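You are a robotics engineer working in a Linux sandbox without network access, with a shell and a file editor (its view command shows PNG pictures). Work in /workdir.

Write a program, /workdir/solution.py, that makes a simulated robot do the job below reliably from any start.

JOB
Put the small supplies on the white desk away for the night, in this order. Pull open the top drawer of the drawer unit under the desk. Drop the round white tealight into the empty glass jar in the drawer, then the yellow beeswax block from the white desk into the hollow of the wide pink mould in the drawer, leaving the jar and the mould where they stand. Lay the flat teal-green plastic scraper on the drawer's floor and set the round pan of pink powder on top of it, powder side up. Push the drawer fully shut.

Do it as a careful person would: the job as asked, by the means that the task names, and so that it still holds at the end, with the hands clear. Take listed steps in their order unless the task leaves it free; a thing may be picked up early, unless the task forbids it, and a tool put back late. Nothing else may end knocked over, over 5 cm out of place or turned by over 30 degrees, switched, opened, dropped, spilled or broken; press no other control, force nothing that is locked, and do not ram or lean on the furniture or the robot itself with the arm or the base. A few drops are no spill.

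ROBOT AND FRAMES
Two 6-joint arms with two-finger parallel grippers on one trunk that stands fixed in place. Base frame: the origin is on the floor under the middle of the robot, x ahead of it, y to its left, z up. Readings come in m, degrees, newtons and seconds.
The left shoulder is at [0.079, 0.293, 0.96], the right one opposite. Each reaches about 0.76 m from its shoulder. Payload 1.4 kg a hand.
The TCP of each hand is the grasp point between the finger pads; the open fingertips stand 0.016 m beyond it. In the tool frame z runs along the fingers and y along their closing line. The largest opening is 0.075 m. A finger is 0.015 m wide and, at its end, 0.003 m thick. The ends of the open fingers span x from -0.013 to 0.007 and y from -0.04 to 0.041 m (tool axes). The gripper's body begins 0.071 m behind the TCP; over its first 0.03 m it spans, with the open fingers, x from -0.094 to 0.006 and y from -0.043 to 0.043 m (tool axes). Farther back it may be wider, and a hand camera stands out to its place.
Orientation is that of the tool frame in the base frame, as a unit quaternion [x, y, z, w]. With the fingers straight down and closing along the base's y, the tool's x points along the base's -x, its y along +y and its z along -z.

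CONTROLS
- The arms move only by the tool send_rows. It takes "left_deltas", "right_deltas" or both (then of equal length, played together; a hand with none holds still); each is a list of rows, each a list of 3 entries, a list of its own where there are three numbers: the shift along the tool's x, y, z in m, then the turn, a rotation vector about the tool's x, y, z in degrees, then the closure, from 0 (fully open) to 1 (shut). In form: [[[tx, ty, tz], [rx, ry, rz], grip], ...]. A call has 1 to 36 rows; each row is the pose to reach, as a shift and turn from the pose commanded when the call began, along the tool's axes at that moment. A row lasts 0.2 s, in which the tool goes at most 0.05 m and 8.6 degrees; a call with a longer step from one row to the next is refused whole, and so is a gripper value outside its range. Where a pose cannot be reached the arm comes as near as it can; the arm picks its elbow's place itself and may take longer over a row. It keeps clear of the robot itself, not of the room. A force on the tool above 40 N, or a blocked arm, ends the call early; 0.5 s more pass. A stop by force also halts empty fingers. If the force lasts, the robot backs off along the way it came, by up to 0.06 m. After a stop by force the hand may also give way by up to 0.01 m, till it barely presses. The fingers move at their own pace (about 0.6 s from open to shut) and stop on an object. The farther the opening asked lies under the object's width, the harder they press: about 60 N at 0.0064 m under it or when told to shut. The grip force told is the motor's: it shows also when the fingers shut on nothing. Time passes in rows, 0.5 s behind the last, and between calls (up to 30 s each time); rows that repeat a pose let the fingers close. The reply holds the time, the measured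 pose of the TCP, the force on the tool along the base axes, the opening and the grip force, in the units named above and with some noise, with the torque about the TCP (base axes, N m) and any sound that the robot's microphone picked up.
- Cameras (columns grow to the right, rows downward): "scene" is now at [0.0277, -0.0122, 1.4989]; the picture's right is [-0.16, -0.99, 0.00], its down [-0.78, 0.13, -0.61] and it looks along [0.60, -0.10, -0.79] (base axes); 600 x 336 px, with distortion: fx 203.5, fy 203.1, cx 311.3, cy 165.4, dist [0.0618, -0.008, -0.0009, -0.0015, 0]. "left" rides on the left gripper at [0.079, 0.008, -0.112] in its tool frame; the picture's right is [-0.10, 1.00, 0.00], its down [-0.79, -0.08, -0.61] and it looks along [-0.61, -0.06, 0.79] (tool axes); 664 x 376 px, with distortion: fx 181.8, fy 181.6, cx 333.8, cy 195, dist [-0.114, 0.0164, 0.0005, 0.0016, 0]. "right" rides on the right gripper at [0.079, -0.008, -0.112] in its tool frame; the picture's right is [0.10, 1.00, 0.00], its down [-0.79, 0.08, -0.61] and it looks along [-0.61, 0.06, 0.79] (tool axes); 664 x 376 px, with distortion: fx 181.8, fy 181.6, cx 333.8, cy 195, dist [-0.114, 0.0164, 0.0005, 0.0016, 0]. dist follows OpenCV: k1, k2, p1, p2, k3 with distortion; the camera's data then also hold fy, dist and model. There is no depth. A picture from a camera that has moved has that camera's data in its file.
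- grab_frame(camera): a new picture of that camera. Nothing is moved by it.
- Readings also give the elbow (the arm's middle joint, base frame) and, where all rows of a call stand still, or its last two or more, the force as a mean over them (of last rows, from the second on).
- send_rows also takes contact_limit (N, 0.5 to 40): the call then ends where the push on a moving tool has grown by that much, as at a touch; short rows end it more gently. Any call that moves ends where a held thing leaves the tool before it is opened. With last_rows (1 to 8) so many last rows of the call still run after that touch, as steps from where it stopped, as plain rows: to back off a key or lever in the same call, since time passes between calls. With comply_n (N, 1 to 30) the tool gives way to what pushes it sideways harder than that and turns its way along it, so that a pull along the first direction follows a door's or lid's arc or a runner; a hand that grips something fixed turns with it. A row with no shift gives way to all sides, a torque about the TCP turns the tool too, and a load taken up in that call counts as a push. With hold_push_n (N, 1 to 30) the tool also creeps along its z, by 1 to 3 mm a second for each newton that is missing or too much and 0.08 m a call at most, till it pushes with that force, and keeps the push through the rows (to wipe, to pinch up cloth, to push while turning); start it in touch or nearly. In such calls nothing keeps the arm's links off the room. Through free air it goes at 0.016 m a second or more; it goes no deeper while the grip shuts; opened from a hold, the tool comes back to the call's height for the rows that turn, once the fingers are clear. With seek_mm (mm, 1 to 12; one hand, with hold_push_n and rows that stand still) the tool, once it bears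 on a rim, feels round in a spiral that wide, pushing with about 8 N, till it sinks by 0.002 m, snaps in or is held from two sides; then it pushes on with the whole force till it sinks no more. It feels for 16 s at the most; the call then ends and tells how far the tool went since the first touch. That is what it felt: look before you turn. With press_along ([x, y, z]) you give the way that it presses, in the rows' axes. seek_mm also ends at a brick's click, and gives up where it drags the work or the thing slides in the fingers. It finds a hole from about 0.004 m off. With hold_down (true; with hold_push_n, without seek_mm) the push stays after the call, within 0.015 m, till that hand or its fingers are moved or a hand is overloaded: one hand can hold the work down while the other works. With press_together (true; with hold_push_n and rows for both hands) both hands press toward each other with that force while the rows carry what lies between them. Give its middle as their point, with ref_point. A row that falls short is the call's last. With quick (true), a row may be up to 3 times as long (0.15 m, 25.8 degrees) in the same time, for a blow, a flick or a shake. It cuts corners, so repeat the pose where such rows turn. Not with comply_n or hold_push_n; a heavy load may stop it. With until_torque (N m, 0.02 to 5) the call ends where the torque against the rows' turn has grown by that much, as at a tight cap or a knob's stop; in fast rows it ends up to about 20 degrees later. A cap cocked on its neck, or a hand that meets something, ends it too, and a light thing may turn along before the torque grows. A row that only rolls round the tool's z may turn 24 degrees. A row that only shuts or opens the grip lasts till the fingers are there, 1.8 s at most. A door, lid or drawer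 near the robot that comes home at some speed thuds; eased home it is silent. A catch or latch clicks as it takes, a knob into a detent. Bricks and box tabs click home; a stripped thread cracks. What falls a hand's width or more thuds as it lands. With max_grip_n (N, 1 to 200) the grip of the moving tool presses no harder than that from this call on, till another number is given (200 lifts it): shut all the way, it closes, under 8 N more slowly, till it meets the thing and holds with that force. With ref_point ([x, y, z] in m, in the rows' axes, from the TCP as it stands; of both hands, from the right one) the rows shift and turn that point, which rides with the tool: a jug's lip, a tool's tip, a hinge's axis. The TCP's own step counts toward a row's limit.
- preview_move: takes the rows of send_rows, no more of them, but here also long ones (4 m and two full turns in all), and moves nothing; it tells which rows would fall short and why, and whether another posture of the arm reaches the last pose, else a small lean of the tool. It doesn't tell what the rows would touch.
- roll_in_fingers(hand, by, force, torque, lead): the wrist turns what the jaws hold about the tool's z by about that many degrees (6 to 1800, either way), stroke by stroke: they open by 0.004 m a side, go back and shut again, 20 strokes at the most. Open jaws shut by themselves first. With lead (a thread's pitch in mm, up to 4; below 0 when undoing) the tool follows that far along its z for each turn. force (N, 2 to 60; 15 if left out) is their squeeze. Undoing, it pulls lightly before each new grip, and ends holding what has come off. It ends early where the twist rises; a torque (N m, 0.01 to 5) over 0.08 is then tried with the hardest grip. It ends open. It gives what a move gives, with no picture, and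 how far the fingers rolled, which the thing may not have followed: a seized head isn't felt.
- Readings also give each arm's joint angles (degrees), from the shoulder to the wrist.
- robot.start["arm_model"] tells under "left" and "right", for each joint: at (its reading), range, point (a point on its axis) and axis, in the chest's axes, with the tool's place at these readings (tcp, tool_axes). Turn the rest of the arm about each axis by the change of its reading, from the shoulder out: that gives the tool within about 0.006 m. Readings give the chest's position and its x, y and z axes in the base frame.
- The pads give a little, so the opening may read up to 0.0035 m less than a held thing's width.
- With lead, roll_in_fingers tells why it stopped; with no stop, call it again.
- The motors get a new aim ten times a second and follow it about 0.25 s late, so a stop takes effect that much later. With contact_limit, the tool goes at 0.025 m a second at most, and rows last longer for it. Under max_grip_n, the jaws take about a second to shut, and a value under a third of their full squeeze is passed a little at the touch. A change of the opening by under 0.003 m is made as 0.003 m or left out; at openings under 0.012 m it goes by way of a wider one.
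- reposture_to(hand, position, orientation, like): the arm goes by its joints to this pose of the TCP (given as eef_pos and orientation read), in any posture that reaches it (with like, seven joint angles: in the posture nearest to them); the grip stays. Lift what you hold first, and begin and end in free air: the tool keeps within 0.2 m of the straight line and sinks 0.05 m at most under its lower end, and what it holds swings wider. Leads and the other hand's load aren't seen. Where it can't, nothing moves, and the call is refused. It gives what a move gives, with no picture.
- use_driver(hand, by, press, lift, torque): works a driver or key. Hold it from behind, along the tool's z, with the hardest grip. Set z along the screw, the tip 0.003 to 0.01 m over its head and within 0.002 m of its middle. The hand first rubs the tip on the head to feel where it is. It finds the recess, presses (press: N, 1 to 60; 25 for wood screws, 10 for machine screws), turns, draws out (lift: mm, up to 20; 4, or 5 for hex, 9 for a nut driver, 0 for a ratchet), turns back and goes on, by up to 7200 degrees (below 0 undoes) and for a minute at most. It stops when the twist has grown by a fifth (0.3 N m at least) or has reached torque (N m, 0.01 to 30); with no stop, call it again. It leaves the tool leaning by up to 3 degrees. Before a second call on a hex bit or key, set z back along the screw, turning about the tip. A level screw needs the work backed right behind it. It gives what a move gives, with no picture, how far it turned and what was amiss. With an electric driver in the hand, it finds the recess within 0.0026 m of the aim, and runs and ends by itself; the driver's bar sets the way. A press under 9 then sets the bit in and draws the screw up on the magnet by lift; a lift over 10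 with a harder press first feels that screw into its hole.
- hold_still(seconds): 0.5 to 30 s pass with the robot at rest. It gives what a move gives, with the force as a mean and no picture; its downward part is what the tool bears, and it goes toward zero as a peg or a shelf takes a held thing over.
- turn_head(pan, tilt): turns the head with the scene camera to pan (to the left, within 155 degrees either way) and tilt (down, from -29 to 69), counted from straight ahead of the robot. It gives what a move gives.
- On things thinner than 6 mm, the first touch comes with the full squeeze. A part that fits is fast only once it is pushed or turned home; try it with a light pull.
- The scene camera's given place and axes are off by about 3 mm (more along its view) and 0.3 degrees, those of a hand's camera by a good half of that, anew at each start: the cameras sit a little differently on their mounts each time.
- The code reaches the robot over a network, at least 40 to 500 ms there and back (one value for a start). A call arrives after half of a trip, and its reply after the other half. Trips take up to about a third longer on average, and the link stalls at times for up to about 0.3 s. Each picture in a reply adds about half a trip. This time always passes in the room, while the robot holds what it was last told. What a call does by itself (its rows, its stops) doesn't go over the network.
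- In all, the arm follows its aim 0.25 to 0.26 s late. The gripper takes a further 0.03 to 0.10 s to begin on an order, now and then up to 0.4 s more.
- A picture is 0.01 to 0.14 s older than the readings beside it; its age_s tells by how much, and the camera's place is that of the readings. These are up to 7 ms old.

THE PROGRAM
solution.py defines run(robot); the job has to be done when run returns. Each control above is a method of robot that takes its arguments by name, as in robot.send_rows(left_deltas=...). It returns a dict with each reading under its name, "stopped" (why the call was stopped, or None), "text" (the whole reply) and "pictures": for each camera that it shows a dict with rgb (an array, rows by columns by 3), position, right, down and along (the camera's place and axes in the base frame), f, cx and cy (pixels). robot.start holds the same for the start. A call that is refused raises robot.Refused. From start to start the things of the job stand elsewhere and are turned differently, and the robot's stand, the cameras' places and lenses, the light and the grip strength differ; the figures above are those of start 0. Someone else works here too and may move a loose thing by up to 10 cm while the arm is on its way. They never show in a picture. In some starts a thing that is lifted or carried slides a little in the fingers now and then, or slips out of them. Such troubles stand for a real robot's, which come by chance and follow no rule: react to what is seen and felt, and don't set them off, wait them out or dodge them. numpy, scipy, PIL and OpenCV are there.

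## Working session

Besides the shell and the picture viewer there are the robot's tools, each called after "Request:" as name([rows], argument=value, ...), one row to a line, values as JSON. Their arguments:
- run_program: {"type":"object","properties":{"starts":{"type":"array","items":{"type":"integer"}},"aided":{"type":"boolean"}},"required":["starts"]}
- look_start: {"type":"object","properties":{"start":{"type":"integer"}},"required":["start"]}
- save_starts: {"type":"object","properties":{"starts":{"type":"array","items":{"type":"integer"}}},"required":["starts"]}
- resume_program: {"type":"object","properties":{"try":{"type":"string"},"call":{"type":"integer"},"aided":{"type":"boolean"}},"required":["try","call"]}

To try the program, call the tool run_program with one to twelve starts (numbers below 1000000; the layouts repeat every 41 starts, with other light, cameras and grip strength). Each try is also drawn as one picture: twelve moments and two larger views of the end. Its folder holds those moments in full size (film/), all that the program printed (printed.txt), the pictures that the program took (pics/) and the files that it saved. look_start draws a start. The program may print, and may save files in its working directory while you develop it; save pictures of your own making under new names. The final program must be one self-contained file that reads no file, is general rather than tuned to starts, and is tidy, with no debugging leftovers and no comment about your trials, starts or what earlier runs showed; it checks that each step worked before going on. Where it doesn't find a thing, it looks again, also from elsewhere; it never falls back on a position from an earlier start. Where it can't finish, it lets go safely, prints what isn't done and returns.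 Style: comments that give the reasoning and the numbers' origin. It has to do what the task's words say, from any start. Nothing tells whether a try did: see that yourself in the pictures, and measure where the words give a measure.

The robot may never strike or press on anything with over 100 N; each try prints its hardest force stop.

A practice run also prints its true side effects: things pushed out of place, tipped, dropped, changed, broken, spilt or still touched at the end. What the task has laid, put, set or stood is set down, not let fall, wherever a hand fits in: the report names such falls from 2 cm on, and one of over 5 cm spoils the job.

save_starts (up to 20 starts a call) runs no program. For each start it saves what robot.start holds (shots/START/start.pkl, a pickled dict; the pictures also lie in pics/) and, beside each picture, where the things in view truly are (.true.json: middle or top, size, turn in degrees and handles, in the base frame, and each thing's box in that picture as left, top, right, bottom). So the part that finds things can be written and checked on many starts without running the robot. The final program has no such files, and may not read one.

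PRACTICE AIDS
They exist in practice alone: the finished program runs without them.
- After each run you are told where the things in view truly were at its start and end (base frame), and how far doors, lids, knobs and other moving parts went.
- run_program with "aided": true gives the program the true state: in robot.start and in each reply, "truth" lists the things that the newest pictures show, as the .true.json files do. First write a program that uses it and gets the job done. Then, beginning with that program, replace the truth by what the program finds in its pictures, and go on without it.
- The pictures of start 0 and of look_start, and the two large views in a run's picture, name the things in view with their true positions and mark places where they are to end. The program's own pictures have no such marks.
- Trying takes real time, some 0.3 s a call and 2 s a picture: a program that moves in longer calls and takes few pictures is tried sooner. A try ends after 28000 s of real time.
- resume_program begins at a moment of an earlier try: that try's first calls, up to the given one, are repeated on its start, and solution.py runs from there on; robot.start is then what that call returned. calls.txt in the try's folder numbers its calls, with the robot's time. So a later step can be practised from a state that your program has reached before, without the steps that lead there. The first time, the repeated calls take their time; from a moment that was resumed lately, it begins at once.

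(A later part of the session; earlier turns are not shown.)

View /workdir/runs/029_start162463/film.png

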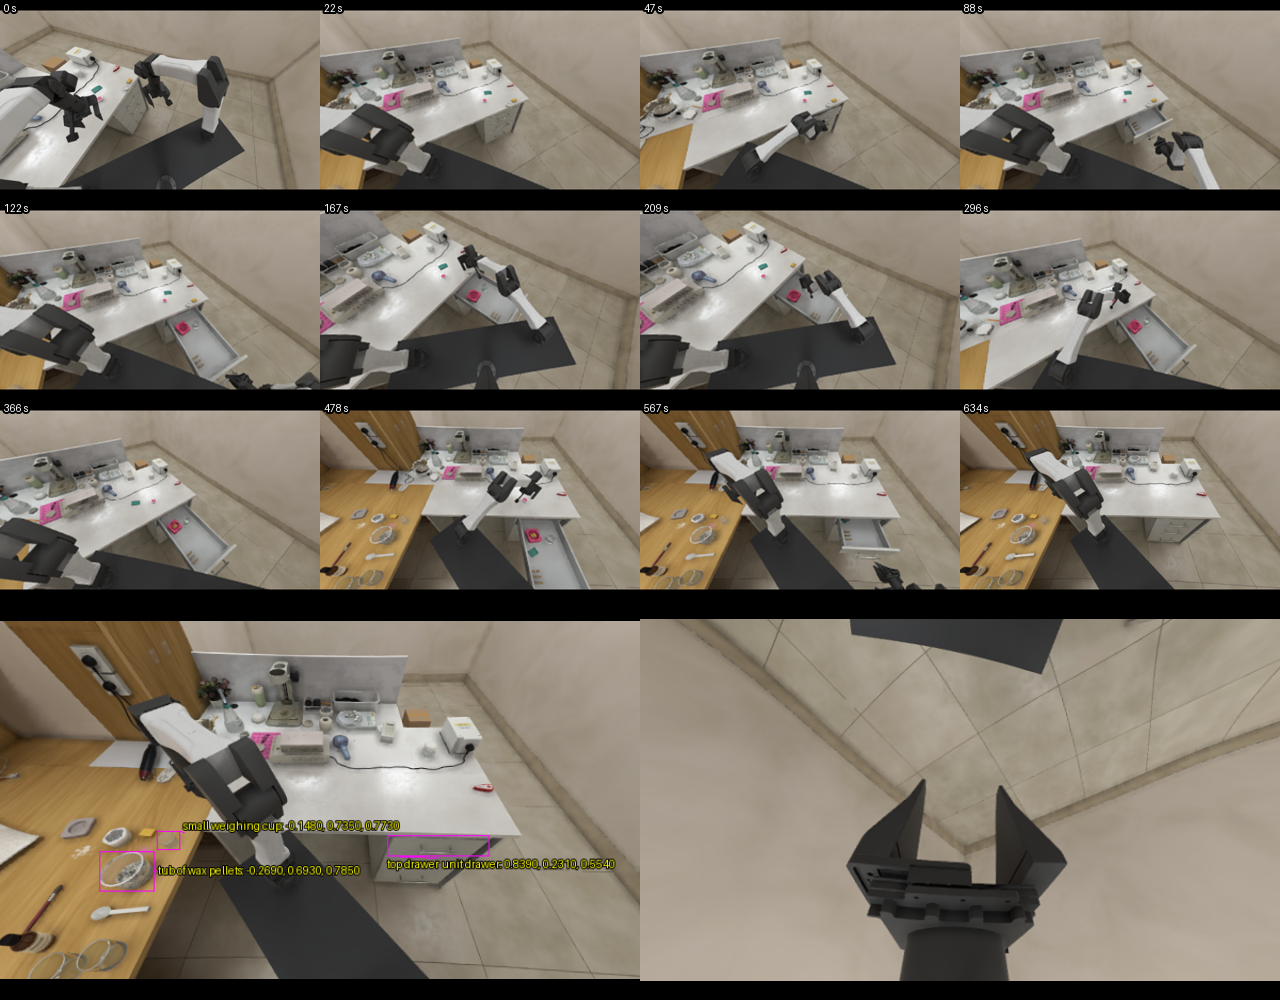

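```bash
cd /workdir && cat src/p3*.py src/p6*.py
```

```text
# -------------------------------------------------------------------- an arm
# A joint comes to rest this far short of its command, against the way it last moved (friction).
DEAD_BAND = rad([0.22, 0.85, 0.3, 0.3, 0.35, 0.3])
LEVER = np.array([0.45, 0.45, 0.35, 0.25, 0.18, 0.1])      # m of travel for a radian of each joint
STIFFNESS = np.array([80, 80, 80, 20, 10, 10.0])           # N m a radian, from how the tool gives under a push
FULL_OPEN = 0.075
# How the offsets of the tool's four angles are shared among the joints, as fitted to hand pictures of
# known places: the pitch is mostly the wrist's.
SHARES = np.array([[1, 0, 0, 0, 0, 0], [0, 0, 0.15, 0.85, 0, 0], [0, 0, 0, 0, 1, 0], [0, 0, 0, 0, 0, 1]])


class Load:
    """A thing between the fingers: where and how it was taken, and where its middle and its outline
    are in the tool's axes."""

    def __init__(self, thing, arm):
        pos, rot = arm.pose()
        self.thing, self.tilt, self.heading = thing, tilt_of(rot), heading_of(rot)
        middle = thing.pos + thing.height / 2 * UP
        self.middle = (middle - pos) @ rot * [1, 0, 1]      # the fingers have centred it
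        self.shape = (thing.outline() - middle) @ rot


class Arm:
    """One arm. Postures `q` are joint readings; poses are where the tool truly is."""

    def __init__(self, robot, hand, world):
        self.robot, self.hand, self.world = robot, hand, world
        self.other = None
        # The true tool axes differ from the read ones by an offset in each of tool_angles(). These
        # explain the TCP's error but for a shift of some mm. Both are learnt from the hand's pictures.
        self.offset, self.offset_cov = np.zeros(4), np.eye(4) * rad(2.0) ** 2
        self.shift = np.zeros(3)
        self.band = np.stack([-DEAD_BAND, DEAD_BAND])
        self.grip = 0.0
        self.load = None
        self.barred = []                    # postures that it could not get to or past, to be shunned from then on
        self.clicked = False                # set when the microphone picks up a click
        self.note(robot.start)
        self.command = None                 # the posture last commanded, while that is known

    def note(self, reply):
        self.pos = np.array(reply[self.hand + "_eef_pos"], float)
        self.q = inverse(self.hand, self.pos, Rotation.from_quat(reply[self.hand + "_orientation"]).as_matrix())
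        self.width, self.force = reply[self.hand + "_width"], np.array(reply[self.hand + "_force"])
        self.joints = list(reply[self.hand + "_joint angles"])
        self.clicked |= "click" in str(reply.get("heard"))

    def errors(self):
        """What has to be added to the joint readings, and then to the TCP. The readings' TCP is
        right where the hand points down 0.41 m ahead of the arm's mount, a little over the desk."""
        bias = self.offset @ SHARES
        right = inverse(self.hand, mount(self.hand) + [0.41, 0, -0.18], pointing(0.0, 0.0))
        return bias, self.shift + forward(self.hand, right)[0] - forward(self.hand, right + bias)[0]

    def pose(self, q=None):
        bias, shift = self.errors()
        pos, rot, _ = forward(self.hand, (self.q if q is None else q) + bias)
        return pos + shift, rot

    def solve(self, pos, rot):
        bias, shift = self.errors()
        return inverse(self.hand, pos - shift, rot) - bias

    # ---- clearance
    def spheres(self, q, width=None):
        """Centres and radii: fingertips, the rest of the hand, what it holds, and the arm. With
        `width`, those of an empty hand that is open so far."""
        pad = [0, (self.width if width is None else width) / 2, 0, 0]
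        fingers = np.stack([FINGER + pad, (FINGER + pad) * [1, -1, 1, 1]], 1).reshape(-1, 4)
        balls = np.vstack([fingers, BODY, CAMERA_BALL * [1, SIDE[self.hand], 1, 1]])
        if self.load and width is None:
            balls = np.vstack([balls, np.pad(self.load.middle + self.load.shape, ((0, 0), (0, 1)))])
        (pos, rot), points = self.pose(q), forward(self.hand, q)[2]
        on_hand = pos[..., None, :] + balls[:, :3] @ np.swapaxes(rot, -1, -2)
        first, second, share = LINKS[:, 0].astype(int), LINKS[:, 1].astype(int), LINKS[:, 2:3]
        on_arm = points[..., first, :] * (1 - share) + points[..., second, :] * share
        return np.concatenate([on_hand, on_arm], -2), np.r_[balls[:, 3], LINKS[:, 3]]

    def clearance(self, q, width=None, skip=(), touch=()):
        """The least gap to anything but the other arm, for each posture; -1 where a joint is out of range.
        Solids in `skip` do not count, those in `touch` only for what lies behind the fingertips."""
        q = np.asarray(q)
        gaps = np.full(q.shape[:-1], -1.0)
        valid = slack(q) > 0
        if not valid.any():
            return gaps
        centres, radii = self.spheres(q[valid], width)
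        centres = centres.astype(np.float32)
        least = np.full(len(centres), 1.0)
        for name, solid in self.world.solids(skip).items():
            gap = distance(centres, np.float32(solid)) - radii
            if name in ("platform", self.hand + "_foot"):
                gap[:, -1] = 1.0            # the upper arm is mounted on it
            least = np.minimum(least, gap[:, TIPS if name in touch else 0:].min(1))
        # The camera on its rod can fold back against its own arm.
        camera = centres[:, 2 * len(FINGER) + len(BODY), None]
        gap = np.linalg.norm(camera - centres[:, -len(LINKS) + 1:], axis=-1) - radii[-len(LINKS) + 1:]
        for barred in self.barred:
            least = np.minimum(least, np.abs((q[valid] - barred) * LEVER).sum(1) / 4 - 0.015)
        gaps[valid] = np.minimum(least, gap.min(1) - CAMERA_BALL[3] - 0.025)
        return gaps

    def gap_to_other(self, q):
        """The gap to the other arm's hand and links, beyond 40 mm."""
        centres, radii = self.spheres(q)
        theirs, their_radii = (values[-len(LINKS) - 8::2] for values in self.other.spheres(self.other.q))
        return (np.linalg.norm(centres[:, ::2, None] - theirs, axis=-1) - radii[::2, None] - their_radii).min((1, 2)) - 0.04

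    def can_reach(self, pos, rot, skip, touch):
        """Whether a planned pose is still good after a correction; a little less room will do."""
        q = self.solve(pos, rot)
        gap = self.clearance(np.clip(q, Q_LOW + 1e-3, Q_HIGH - 1e-3), self.width, skip, touch)
        return slack(q) > -rad(2) and q[2] > rad(24) and gap > -0.003

    # ---- moving
    def take(self, reply):
        """Note a reply. False if the robot stopped or fell short."""
        self.note(reply)
        self.other.note(reply)
        if "would meet" in reply["text"]:
            self.barred.append(self.q)
        if self.load and (self.width < 0.005 or "left the tool" in (reply["stopped"] or "")):
            self.load = None
            self.anchor()
            raise Slipped
        return not (reply["stopped"] or "out of reach" in reply["text"])

    def anchor(self):
        """Rows count from the robot's own last command, which is not told. At the start, and after a
        halt has reset it, set it outright to where the arm is."""
        self.command = self.q.copy()
        pos, rot, _ = forward(self.hand, self.q)
        with suppress(self.robot.Refused):
            self.take(self.robot.reposture_to(hand=self.hand, position=pos.tolist(), like=self.joints,
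                                              orientation=Rotation.from_matrix(rot).as_quat().tolist()))

    def come_to_rest(self):
        for _ in range(4):
            before = self.pos
            self.take(self.robot.hold_still(seconds=0.5))
            if np.linalg.norm(self.pos - before) < 0.001:
                return

    def send(self, commands, **limits):
        """Play commanded postures as rows, with more put between any two that are too far apart for
        one. False if the robot stopped or fell short."""
        spaced = [self.command]
        for q in commands:
            (pos0, pos1), (rot0, rot1), _ = forward(self.hand, np.stack([spaced[-1], q]))
            size = max(np.linalg.norm(pos1 - pos0) / 0.044, Rotation.from_matrix(rot0.T @ rot1).magnitude() / rad(7.6))
            spaced.extend(np.linspace(spaced[-1], q, int(size) + 2)[1:])
        for start in range(0, len(spaced) - 1, 36):
            part = np.array(spaced[start:start + 37])
            pos, rot, _ = forward(self.hand, part)
            turns = Rotation.from_matrix(rot[0].T @ rot[1:]).as_rotvec(degrees=True)
            rows = [[shift.tolist(), spin.tolist(), self.grip] for shift, spin in zip((pos[1:] - pos[0]) @ rot[0], turns)]
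            self.command = part[-1]
            if not self.take(self.robot.send_rows(**{self.hand + "_deltas": rows}, **limits)):
                self.anchor()
                return False
        return True

    def follow(self, path, speed=0.15, free=True, press=0.0):
        """Go through the postures of `path` at `speed` (m/s), easing in and out. Each joint is
        commanded ahead by its dead band; in `free` air the band is measured anew afterwards.
        The fingertips bear down with `press` (N)."""
        path = np.vstack([self.q, path])
        pos, rot, _ = forward(self.hand, path)
        spin = Rotation.from_matrix(np.swapaxes(rot[:-1], 1, 2) @ rot[1:]).magnitude()
        # Turning counts as 0.33 m a radian, which keeps a row under the robot's 8.6 degrees.
        steps = np.max([np.linalg.norm(np.diff(pos, axis=0), axis=1), 0.33 * spin,
                        0.25 * np.abs(np.diff(path, axis=0)).max(1)], axis=0)
        along = np.r_[0, np.cumsum(steps + 1e-9)]
        count = int(np.ceil(along[-1] / (0.2 * speed))) + 1
        pace = np.minimum(1, 0.4 * np.minimum(np.arange(count + 1) + 1, np.arange(count, -1, -1) + 1))
        pace = np.r_[pace[:-1], pace[-2:-1], pace[-1:]] if count > 3 else pace
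        marks = np.cumsum(pace) / pace.sum() * along[-1]
        wanted = np.stack([np.interp(marks, along, joint) for joint in path.T], 1)
        lead, commands = self.command - self.q, []
        for step, q in zip(np.diff(np.vstack([self.q, wanted]), axis=0), wanted):
            lead = np.clip(lead + 10 * step, *self.band)
            commands.append(q + lead)
        before, commands = self.q, commands + press * self.give(wanted)[0]
        done = self.send(commands)
        if done and free and self.q[2] > rad(55):
            lag = self.command - self.q
            last = path[-1] - np.array([np.interp(along[-1] - 0.015, along, joint) for joint in path.T])
            moved = (np.abs(last) > rad(0.2)) & (last * (self.q - before) > rad(0.2) * np.abs(last))
            self.band[0] += 0.5 * (moved & (last < 0)) * (np.clip(lag, -2 * DEAD_BAND, 0) - self.band[0])
            self.band[1] += 0.5 * (moved & (last > 0)) * (np.clip(lag, 0, 2 * DEAD_BAND) - self.band[1])
        return done

    def give(self, q):
        """The change of command that makes the fingertips press straight down with 1 N, and how far
        that would take them in free air."""
        pos, rot, _ = forward(self.hand, q[..., None, :] + 1e-5 * np.eye(7, 6))
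        height = pos[..., 2] + TIP * rot[..., 2, 2]
        lever = (height[..., :6] - height[..., 6:]) / 1e-5
        return -lever / STIFFNESS, (lever ** 2 / STIFFNESS).sum(-1)

    def line(self, pos, rot=None):
        """Postures along the straight way from here to a pose."""
        pos0, rot0 = self.pose()
        rot = rot0 if rot is None else rot
        spin = Rotation.from_matrix(rot0.T @ rot).as_rotvec()
        count = int(max(np.linalg.norm(pos - pos0) / 0.01, np.linalg.norm(spin) / 0.05)) + 2
        share = np.linspace(0, 1, count)[1:, None]
        return self.solve(pos0 + share * (pos - pos0), rot0 @ Rotation.from_rotvec(share * spin).as_matrix())

    def move(self, pos, rot=None, speed=0.08, free=True, press=0.0):
        """Go straight to a pose, as far as the joints allow."""
        path = self.line(pos, rot)
        return self.follow(np.clip(path, Q_LOW - rad(2), Q_HIGH + rad(2)), speed, free, press)

    def nudge(self, shift):
        """Move the command on by `shift`, slowly, wherever the arm itself has got to. False if the push
        grew by 25 N, which is more than the joints' friction can feign."""
        pos, rot, _ = forward(self.hand, self.command)
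        rows = inverse(self.hand, pos + np.linspace(0, 1, 7)[1:, None] * shift, np.stack([rot] * 6))
        return self.send(np.clip(rows, Q_LOW - rad(2), Q_HIGH + rad(2)), contact_limit=25)

    def settle(self, pos, within=0.0015):
        """Work off the last millimetres to a place. The shoulder sticks and then jumps, so it is left
        where it is; the other joints make up for it, at the cost of a degree of tilt at the most.
        A nearly straight arm would only wobble."""
        used = np.array([1, 0, 1, 1, 1, 0])
        for _ in range(7):
            here = self.pose()[0]
            error = np.clip(pos - here, -0.006, 0.006)
            if np.linalg.norm(error) < within or self.q[2] < rad(30):
                return
            jacobian = (self.pose(self.q + 1e-5 * np.eye(6))[0] - here).T / 1e-5 * used
            step = 0.8 * jacobian.T @ np.linalg.solve(jacobian @ jacobian.T + 0.05 ** 2 * np.eye(3), error)
            way, lead = np.sign(step) * (np.abs(step * LEVER) > 0.0003), used * (self.command - self.q)
            lead = np.where(way == 0, lead, way * np.clip(way * lead, 0.6 * DEAD_BAND, 4 * DEAD_BAND))
            if not self.send([np.clip(self.q + step + lead, Q_LOW - rad(2), Q_HIGH + rad(2))] * 2):
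                return

    def bear_down(self, most):
        """Sink in steps of 7 mm, by `most` at the most, until something bears the hand. Friction hides
        the force of so light a touch, but the readings falling behind tell of it. The joints first
        take up their dead band, and the last step is taken back, to ease the push."""
        start, change = self.pose()[0][2], self.give(self.q)[0]
        self.send([self.q + 0.8 * DEAD_BAND * np.clip(change / (0.1 * np.abs(change).max()), -1, 1)] * 2)
        for _ in range(int(most / 0.007) + 3):
            before, (change, sink) = self.pose()[0][2], self.give(self.q)
            self.send(self.command + np.linspace(0, 0.007 / sink, 3)[1:, None] * change)
            if before - self.pose()[0][2] < 0.002:
                self.send([self.command - 0.006 / sink * change])
                return
            if start - self.pose()[0][2] > most:
                return

    def fingers(self, opening, force=None):
        """Open to a width, or with `force` shut on whatever lies between the pads."""
        self.grip = 1.0 if force else float(np.clip(1 - opening / FULL_OPEN, 0, 1))
        self.send([self.command] * (7 if force else 3), **({"max_grip_n": force} if force else {}))


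# -------------------------------------------------------------- finding a way
def find_way(start, goal, postures, gap_at, low, high, rng):
    """A clear way between two points of some space, by two random trees that grow together.
    `postures` maps points to joint angles and `gap_at` postures to their spare clearance."""
    def steps(a, b):
        qa, qb = postures(np.stack([a, b]))
        return np.linspace(a, b, int(max(np.abs((qb - qa) * LEVER).sum(), 0.2 * np.abs(b - a).max()) / 0.015) + 2)

    def reach(a, b):
        """The last clear point on the way from a to b, and whether that is b."""
        points = steps(a, b)
        q = postures(points)
        bad = gap_at(q) < 0
        bad[1:] |= np.abs(np.diff(q, axis=0)).max(1) > 0.35
        bad[0] = False
        return (points[max(bad.argmax() - 2, 0)], False) if bad.any() else (b, True)

    trees = [[(start, None)], [(goal, None)]]
    way = [start, goal] if reach(start, goal)[1] else None
    for count in range(500):
        if way:
            break
        grown, other = trees[count % 2], trees[1 - count % 2]
        spread = rng.choice([0.08, 0.16, 0.3]) * (high - low)
        aim = np.clip(start + rng.random() * (goal - start) + rng.normal(size=len(start)) * spread, low, high)
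        ends = []
        for tree in (grown, other):
            near = min(tree, key=lambda node: np.abs((node[0] - aim) / (high - low)).sum())
            aim, met = reach(near[0], aim)
            tree.append((aim, near))
            ends.append(tree[-1])
        if met:
            halves = [[], []]
            for half, node in zip(halves, ends[::-1] if count % 2 else ends):
                while node:
                    half.append(node[0])
                    node = node[1]
            way = halves[0][::-1] + halves[1][1:]
    if way is None:
        return None
    for _ in range(40 if len(way) > 2 else 0):      # take short cuts
        i, j = np.sort(rng.integers(0, len(way) - 1, 2))
        a, b = (way[k] + rng.random() * (way[k + 1] - way[k]) for k in (i, j))
        if i < j and reach(a, b)[1]:
            way = way[:i + 1] + [a, b] + way[j + 1:]
    return postures(np.vstack([steps(a, b)[1:] for a, b in zip(way, way[1:])]))


# ------------------------------------------------------------------ travelling
def parked(hand):
    """Folded, hand down, swung out to its own side: clear of the work and of the head's view."""
    return rad([88.0 * SIDE[hand], -5, 98, 80, 0, 0])


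def travel(arm, goal, rng):
    """Take an empty hand to a posture, round everything that is known."""
    halts = 0
    for margin in (0.03, 0.03, 0.018, 0.018, 0.008, 0.008):
        way = find_way(arm.q, goal, lambda q: q, spare_gap(arm, np.stack([arm.q, goal]), margin), Q_LOW, Q_HIGH, rng)
        if way is not None and (arm.follow(way, 0.2) or np.abs((arm.q - goal) * LEVER).sum() < 0.04):
            return
        halts += way is not None
        if halts == 2:                  # something unknown is in the way
            break
    arm.barred.append(goal)
    raise NoWay("the %s arm finds no clear way" % arm.hand)


def carry(arm, pos, heading, tilt, rng):
    """Take a held thing to a pose, with the closing line level all the way. Where it can be done, the
    way stays low over the desk and the drawer, so that nothing could fall to the floor."""
    base = mount(arm.hand) * [1, 1, 0]

    def polar(p, yaw, lean):
        bearing = np.arctan2(*(p - base)[1::-1])
        return np.array([bearing, np.hypot(*(p - base)[:2]), p[2], wrap(yaw - bearing), lean])

    def postures(x):
        p = base + np.stack([x[:, 1] * np.cos(x[:, 0]), x[:, 1] * np.sin(x[:, 0]), x[:, 2]], 1)
        return np.clip(arm.solve(p, pointing(x[:, 0] + x[:, 3], x[:, 4])), Q_LOW - rad(2), Q_HIGH + rad(2))

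    # Each try allows more: less room, a way beside the furniture, a higher one, and a lean of the hand.
    for margin, beside, top, sway in ((0.02, 0.005, 0.87, 0.01), (0.012, 0.005, 0.87, 0.15), (0.012, 0.04, 0.9, 0.3),
                                      (0.01, 1.0, 0.95, 0.3), (0.004, 1.0, 1.0, 0.5), (0.002, 1.0, 1.0, 0.5)):
        here, rot = arm.pose()
        ends = np.stack([polar(here, heading_of(rot), tilt_of(rot)), polar(pos, heading, tilt)])
        over, spare = arm.world.overhang(np.stack([here, pos])).max() + beside, spare_gap(arm, postures(ends), margin)
        way = find_way(*ends, postures, lambda q: np.minimum(spare(q), over - arm.world.overhang(arm.pose(q)[0])),
                       np.array([-2.0, 0.12, 0.56, -2.2, ends[:, 4].min() - sway]),
                       np.array([2.0, 0.72, top, 2.2, ends[:, 4].max() + sway]), rng)
        if way is not None and (arm.follow(way, 0.15) or np.linalg.norm(arm.pose()[0] - pos) < 0.025):
            return
    arm.barred.append(arm.solve(pos, pointing(heading, tilt)))
    raise NoWay("the %s arm finds no clear way" % arm.hand)


def spare_gap(arm, ends, margin):
    """Clearance beyond the margin. Near an end that is itself tighter, the margin shrinks to suit."""
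    def clearance(q):
        return np.minimum(arm.clearance(q), arm.gap_to_other(q))

    tight = clearance(np.clip(ends, Q_LOW + 1e-3, Q_HIGH - 1e-3)) - 0.002

    def gap_at(q):
        away = np.abs((q[:, None] - ends) * LEVER).sum(-1)
        near = np.where(away.min(1, keepdims=True) < 0.04, np.clip(q, Q_LOW + 1e-3, Q_HIGH - 1e-3), q)
        return clearance(near) - np.minimum(margin, (tight + 0.1 * away).min(1))
    return gap_at


# ------------------------------------------------------------------ the drawer
DRAWER_JAW = 0.042          # the opening that comes at the handle
STAND_OFF = 0.055           # the hand looks at the handle from this far back


def drawer_holds(world):
    """Ways to hold the shut drawer's bar, from the front and above, with the hand swung about its
    closing line: TCP, tool axes and a cost for each. The bar's posts stand 64 mm from its middle."""
    u, pitch, swing, flip = combos([-0.04, -0.02, 0, 0.02, 0.04], rad(np.arange(10, 71, 10)),
                                   rad(np.arange(-50, 51, 10)), [0, np.pi])
    facing = np.array([[0, 0, -1.0], [1, 0, 0], [0, -1, 0]])
    rot = world.axes @ turn(1, -pitch) @ facing @ turn(1, swing) @ turn(2, flip)
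    return world.point(0.0, u, BAR_Z) + 0.002 * rot[..., 2], rot, 0.3 * swing ** 2 + 8 * np.abs(u) + 0.2 * (pitch - 0.5) ** 2


def plan_slide(arms, world, goal):
    """The hold that takes the drawer toward the opening `goal` in the fewest grips: the arm, its
    pose and the opening at which it has to let go."""
    pos, rot, cost = drawer_holds(world)
    now, out = world.opening, world.axes[:, 0]
    stops = np.linspace(now, goal, int(abs(goal - now) / 0.03) + 2)
    gaps = []
    try:
        for stop in stops:
            world.slide_to(stop)
            at = pos + stop * out
            gaps.append([np.min([
                arm.clearance(arm.solve(at, rot), DRAWER_JAW, skip=("handle",)) + 0.002,
                arm.clearance(arm.solve(at - STAND_OFF * rot[..., 2], rot), DRAWER_JAW),
                slack(arm.solve(at, rot)) * 0.15 + 0.002, 0.004 / wobble(arm.solve(at, rot)),
                # The command has to run some way ahead of the drawer.
                slack(arm.solve(at + 0.035 * np.sign(goal - now) * out, rot)) * 0.15 + 0.008], axis=0) for arm in arms])
    finally:
        world.slide_to(now)
    gaps = np.array(gaps)                           # stop, arm, hold
    # Backward from the goal: the cheapest chain of grips from each stop on.
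    rest, first = np.r_[np.full(len(stops) - 1, np.inf), 0.0], {}
    for i in range(len(stops) - 2, -1, -1):
        least = np.minimum.accumulate(gaps[i:], axis=0)[1:]
        total = np.where(least > 0.005, 1 + cost + 0.006 / np.clip(least, 1e-3, 0.02), np.inf) + rest[i + 1:, None, None]
        rest[i], first[i] = total.min(), np.unravel_index(total.argmin(), total.shape)
    if not np.isfinite(rest[0]):
        raise Trouble("the drawer's handle is out of reach")
    span, which, k = first[0]
    return arms[which], pos[k] + now * out, rot[k], stops[span + 1]


def viewpoint(arms, target, ranges):
    """The arm and posture from which a hand's camera best sees `target`, clear of its own fingers
    and from one of the given distances (the first is the one wanted)."""
    best = (np.inf, None, None)
    for arm in arms:
        bearing = np.arctan2(*(target - mount(arm.hand))[1::-1])
        yaw, tilt, far = combos(bearing + rad(np.arange(-90, 91, 22.5)), rad(np.arange(-30, 61, 10)), ranges)
        rot = pointing(yaw, tilt)
        sight = apply(rot, SIGHT)
        q = arm.solve(target - far[:, None] * sight - apply(rot, CAMERA_BALL[:3] * [1, 0, 1]), rot)
        line = target - np.linspace(0.15, 1, 18)[:, None, None] * far[:, None] * sight
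        furniture = arm.world.solids([*SIZE, *BYSTANDERS, *LAYERS]).values()
        open_view = np.min([distance(line, solid).min(0) for solid in furniture], axis=0)
        cost = (3 * (1 + sight[:, 2]) + 4 * np.abs(far - ranges[0]) + 0.3 * np.abs((q - arm.q) * LEVER).sum(1)
                + 10 * np.maximum(0.04 - open_view, 0) + wobble(q))
        cost[(arm.clearance(q) < 0.025) | (slack(q) < rad(3)) | (open_view < 0.005)] = np.inf
        if cost.min() < best[0]:
            best = (cost.min(), arm, q[cost.argmin()])
    return best[1:]


def look_spot(arm, view, thing, pos, rot, blind):
    """Where to move the hand for its next look at a thing, judged from its present `view`: as near to
    its goal `pos` as leaves the whole thing in sight, at over 25 degrees, and not where it was `blind`."""
    world, here = arm.world, arm.pose()[0]
    rise, ahead = combos([0.024, 0.037, 0.05, 0.065, 0.085, 0.11], np.arange(-0.06, 0.081, 0.02))
    spots = world.above(pos, rise[:, None]) + ahead[:, None] * unit((here - view.pos) * [1, 1, 0])
    moves, outline = (spots - here)[:, None], thing.outline(0.006) + 0.001 * UP
    outline = np.vstack([outline, (outline + 2 * outline.mean(0)) / 3])
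    shown = (np.isfinite(view.sample(outline - moves, view.grey))
             & ~screened(world, view.pos + moves, outline, () if thing.name == "mould" else ("mould",)))
    steep = unit(view.pos + moves[:, 0] - thing.pos - thing.height * UP)[:, 2]
    ways = arm.solve(np.concatenate([np.linspace(end, spots, 5)[1:] for end in (here, world.above(pos, 0.025))]), rot)
    cost = (20 * np.linalg.norm(spots - pos, axis=1) + 10 * (1 - shown.mean(1)) + 10 * np.maximum(0.42 - steep, 0)
            + 1500 * np.maximum(0.006 - arm.clearance(ways, skip=LAYERS).min(0), 0) + np.minimum(wobble(ways[-1]), 5)
            + sum(4 * (np.linalg.norm(spots - spot, axis=1) < 0.018) for spot in blind))
    return spots[cost.argmin()]
```

```bash
cd /workdir && cat /tmp/w18.py; python3 /tmp/w18.py 029_start162463 left 18 26; echo; python3 /tmp/w18.py 029_start162463 left 322 337; sed -n '20,26p;325,337p' runs/029_start162463/calls.txt | cut -c1-250
```

```text
exec(open('/workdir/dev/sim.py').read())
run,hand,a,b=sys.argv[1],sys.argv[2],int(sys.argv[3]),int(sys.argv[4])
L=pickle.load(open(f'runs/{run}/log.pkl','rb'));V={d['i']:d for d in pickle.load(open(f'runs/{run}/views.pkl','rb'))}
for i in range(a,b+1):
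    n,k,r=L[i]
    if hand+'_eef_pos' in r:
        pos=np.array(r[hand+'_eef_pos']);rot=Rotation.from_quat(r[hand+'_orientation']).as_matrix();q=inverse(hand,pos,rot)
        rows=k.get(hand+'_deltas')
        print(i,n[:6],pos,np.round(np.degrees(q),1),r[hand+'_joint angles'],rows and (np.round(1000*rot@rows[-1][0]),np.round(rows[-1][1],1)))
    if i in V and V[i]['pose']: print('   pose',V[i]['pose'][0],'d',np.round(1000*(V[i]['pose'][0]-pos)),np.round(np.degrees(Rotation.from_matrix(V[i]['pose'][1]@rot.T).as_rotvec()),1))
19 send_r [0.605 0.076 0.556] [-27.8  95.8  65.8 -35.3   9.2  43. ] [27.8, 95.8, 0.0, 65.8, -35.3, 99.3, -43.0] (array([ 22.,  -9., -21.]), array([ 1. , -0.1, -0. ]))
20 send_r [0.626 0.069 0.545] [-27.3 102.6  51.4 -27.9   8.7  43.4] [27.4, 102.6, 0.0, 51.3, -27.8, 98.7, -43.3] (array([ 21.,  -7., -12.]), array([-0. , -0.1, -0.1]))
21 send_r [0.628 0.07  0.545] [-27.3 102.8  51.1 -28.1   8.9  43.5] [27.3, 102.8, 0.0, 51.0, -28.0, 98.9, -43.4] (array([0., 0., 0.]), array([0., 0., 0.]))
22 send_r [0.613 0.055 0.545] [-29.4 101.3  55.  -30.6   9.9  42. ] [29.4, 101.2, 0.0, 55.2, -30.6, 99.8, -42.1] (array([-118., -124.,   18.]), array([-2.5, -0.5,  1. ]))
23 repost [0.612 0.055 0.546] [-29.5 101.1  55.6 -30.9  10.1  42. ] [29.4, 101.0, 0.0, 55.6, -30.9, 100.0, -42.0] None
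24 send_r [0.612 0.056 0.545] [-29.6 101.3  54.8 -30.   10.7  42.1] [29.6, 101.3, 0.0, 54.8, -30.0, 100.8, -42.1] (array([-1.,  8., -5.]), array([-0.3,  1.8,  0.6]))
25 send_r [0.613 0.056 0.546] [-29.6 101.3  54.8 -29.9  10.9  42.1] [29.6, 101.3, 0.0, 54.8, -30.0, 101.0, -42.1] (array([0., 0., 0.]), array([0., 0., 0.]))
26 send_r [0.566 0.073 0.571] [-30.7  88.7  81.3 -43.4  12.   41.4] [30.7, 88.8, 0.0, 81.3, -43.5, 102.0, -41.4] (array([-42.,   7.,  40.]), array([-0.9, -1.4, -0.6]))

322 send_r [0.613 0.056 0.544] [-28.  102.8  38.4  -1.6   6.7  32.9] [28.0, 102.7, 0.0, 38.6, -1.7, 96.8, -33.0] (array([ 6.,  6., -0.]), array([ 0.,  0., -0.]))
323 send_r [0.619 0.059 0.544] [-27.2 104.3  35.1  -0.2   5.7  33.2] [27.2, 104.2, 0.0, 35.2, -0.2, 95.7, -33.3] (array([ 6.,  6., -0.]), array([0., 0., 0.]))
324 send_r [0.627 0.064 0.542] [-25.9 106.1  32.    0.4   3.9  33.7] [25.9, 106.1, 0.0, 31.8, 0.5, 93.9, -33.7] (array([ 6.,  5., -0.]), array([ 0.,  0., -0.]))
325 send_r [0.633 0.068 0.537] [-25.1 109.6  26.3   1.6   2.8  34. ] [25.1, 109.6, 0.0, 26.2, 1.7, 92.7, -34.1] (array([ 6.,  5., -1.]), array([ 0., -0.,  0.]))
326 send_r [0.603 0.084 0.496] [-24.7 116.6  18.6   8.6   2.1  34.7] [24.7, 116.5, 0.0, 18.8, 8.4, 92.1, -34.6] (array([ 6.,  5., -1.]), array([-0., -0., -0.]))
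327 send_r [0.635 0.08  0.544] [-24.  103.6  38.7  -6.6   2.9  34.5] [24.0, 103.5, 0.0, 38.9, -6.7, 93.0, -34.5] (array([-27.,  16., -39.]), array([3.8, 4.9, 0.6]))
328 repost [0.662 0.077 0.582] [-23.9 100.6  38.8  -8.6   4.9  35. ] [23.9, 100.7, 0.0, 38.9, -8.8, 94.9, -35.0] None
329 send_r [0.674 0.082 0.6  ] [-23.4  98.6  40.4 -10.5   6.5  35.4] [23.5, 98.7, 0.0, 40.3, -10.6, 96.5, -35.4] (array([0., 0., 0.]), array([0., 0., 0.]))
330 repost [0.65  0.094 0.576] [-23.5  98.3  43.4  -7.    7.2  35.3] [23.5, 98.3, 0.0, 43.2, -6.9, 97.2, -35.3] None
331 send_r [0.616 0.107 0.557] [-22.9  94.1  55.6 -11.    5.5  31.7] [22.9, 94.0, 0.0, 55.7, -11.1, 95.5, -31.8] (array([-44., -24.,  39.]), array([1.9, 4.5, 0.8]))
332 repost [0.609 0.113 0.553] [-22.9  93.7  56.4  -9.2   6.3  31.9] [22.9, 93.7, 0.0, 56.3, -9.0, 96.3, -31.9] None
333 send_r [0.605 0.1   0.593] [-25.4  87.5  57.6  -1.1  11.6  25.7] [25.4, 87.5, 0.0, 57.5, -1.0, 101.5, -25.7] (array([-550.,  349.,  522.]), array([ -36.4,   41.8, -127.4]))
334 repost [0.604 0.1   0.593] [-25.3  87.5  57.6  -0.9  11.4  25.7] [25.3, 87.5, 0.0, 57.5, -0.9, 101.6, -25.7] None
335 send_r [0.175 0.602 0.998] [67.1  8.2 90.9 67.2  2.6  5.3] [-67.2, 8.2, 0.0, 91.0, 67.2, 92.5, -5.3] (array([-436., -371.,  522.]), array([ -24.1,   36.5, -100.8]))
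336 send_r [0.069 0.53  1.028] [87.8 -5.3 97.8 80.2 -0.1 -0.1] [-87.8, -5.4, 0.0, 97.9, 80.1, 90.0, 0.2] (array([ -66., -107.,   38.]), array([ -0.9,   6.4, -25.9]))
337 send_r [0.069 0.53  1.028] [87.9 -5.3 97.8 80.2 -0.1 -0.2] [-87.9, -5.4, 0.0, 97.9, 80.1, 89.9, 0.3] None
20 36.0 s send_rows
21 39.3 s send_rows
22 40.7 s send_rows
23 41.6 s reposture_to
24 42.9 s send_rows
25 44.4 s send_rows
26 47.3 s send_rows
325 610.3 s send_rows
326 612.2 s send_rows
327 613.9 s send_rows
328 614.8 s reposture_to
329 615.6 s send_rows
330 616.5 s reposture_to
331 618.4 s send_rows
332 619.8 s reposture_to
333 621.7 s send_rows
334 622.6 s reposture_to
335 630.8 s send_rows
336 632.5 s send_rows
337 634.0 s send_rows
```

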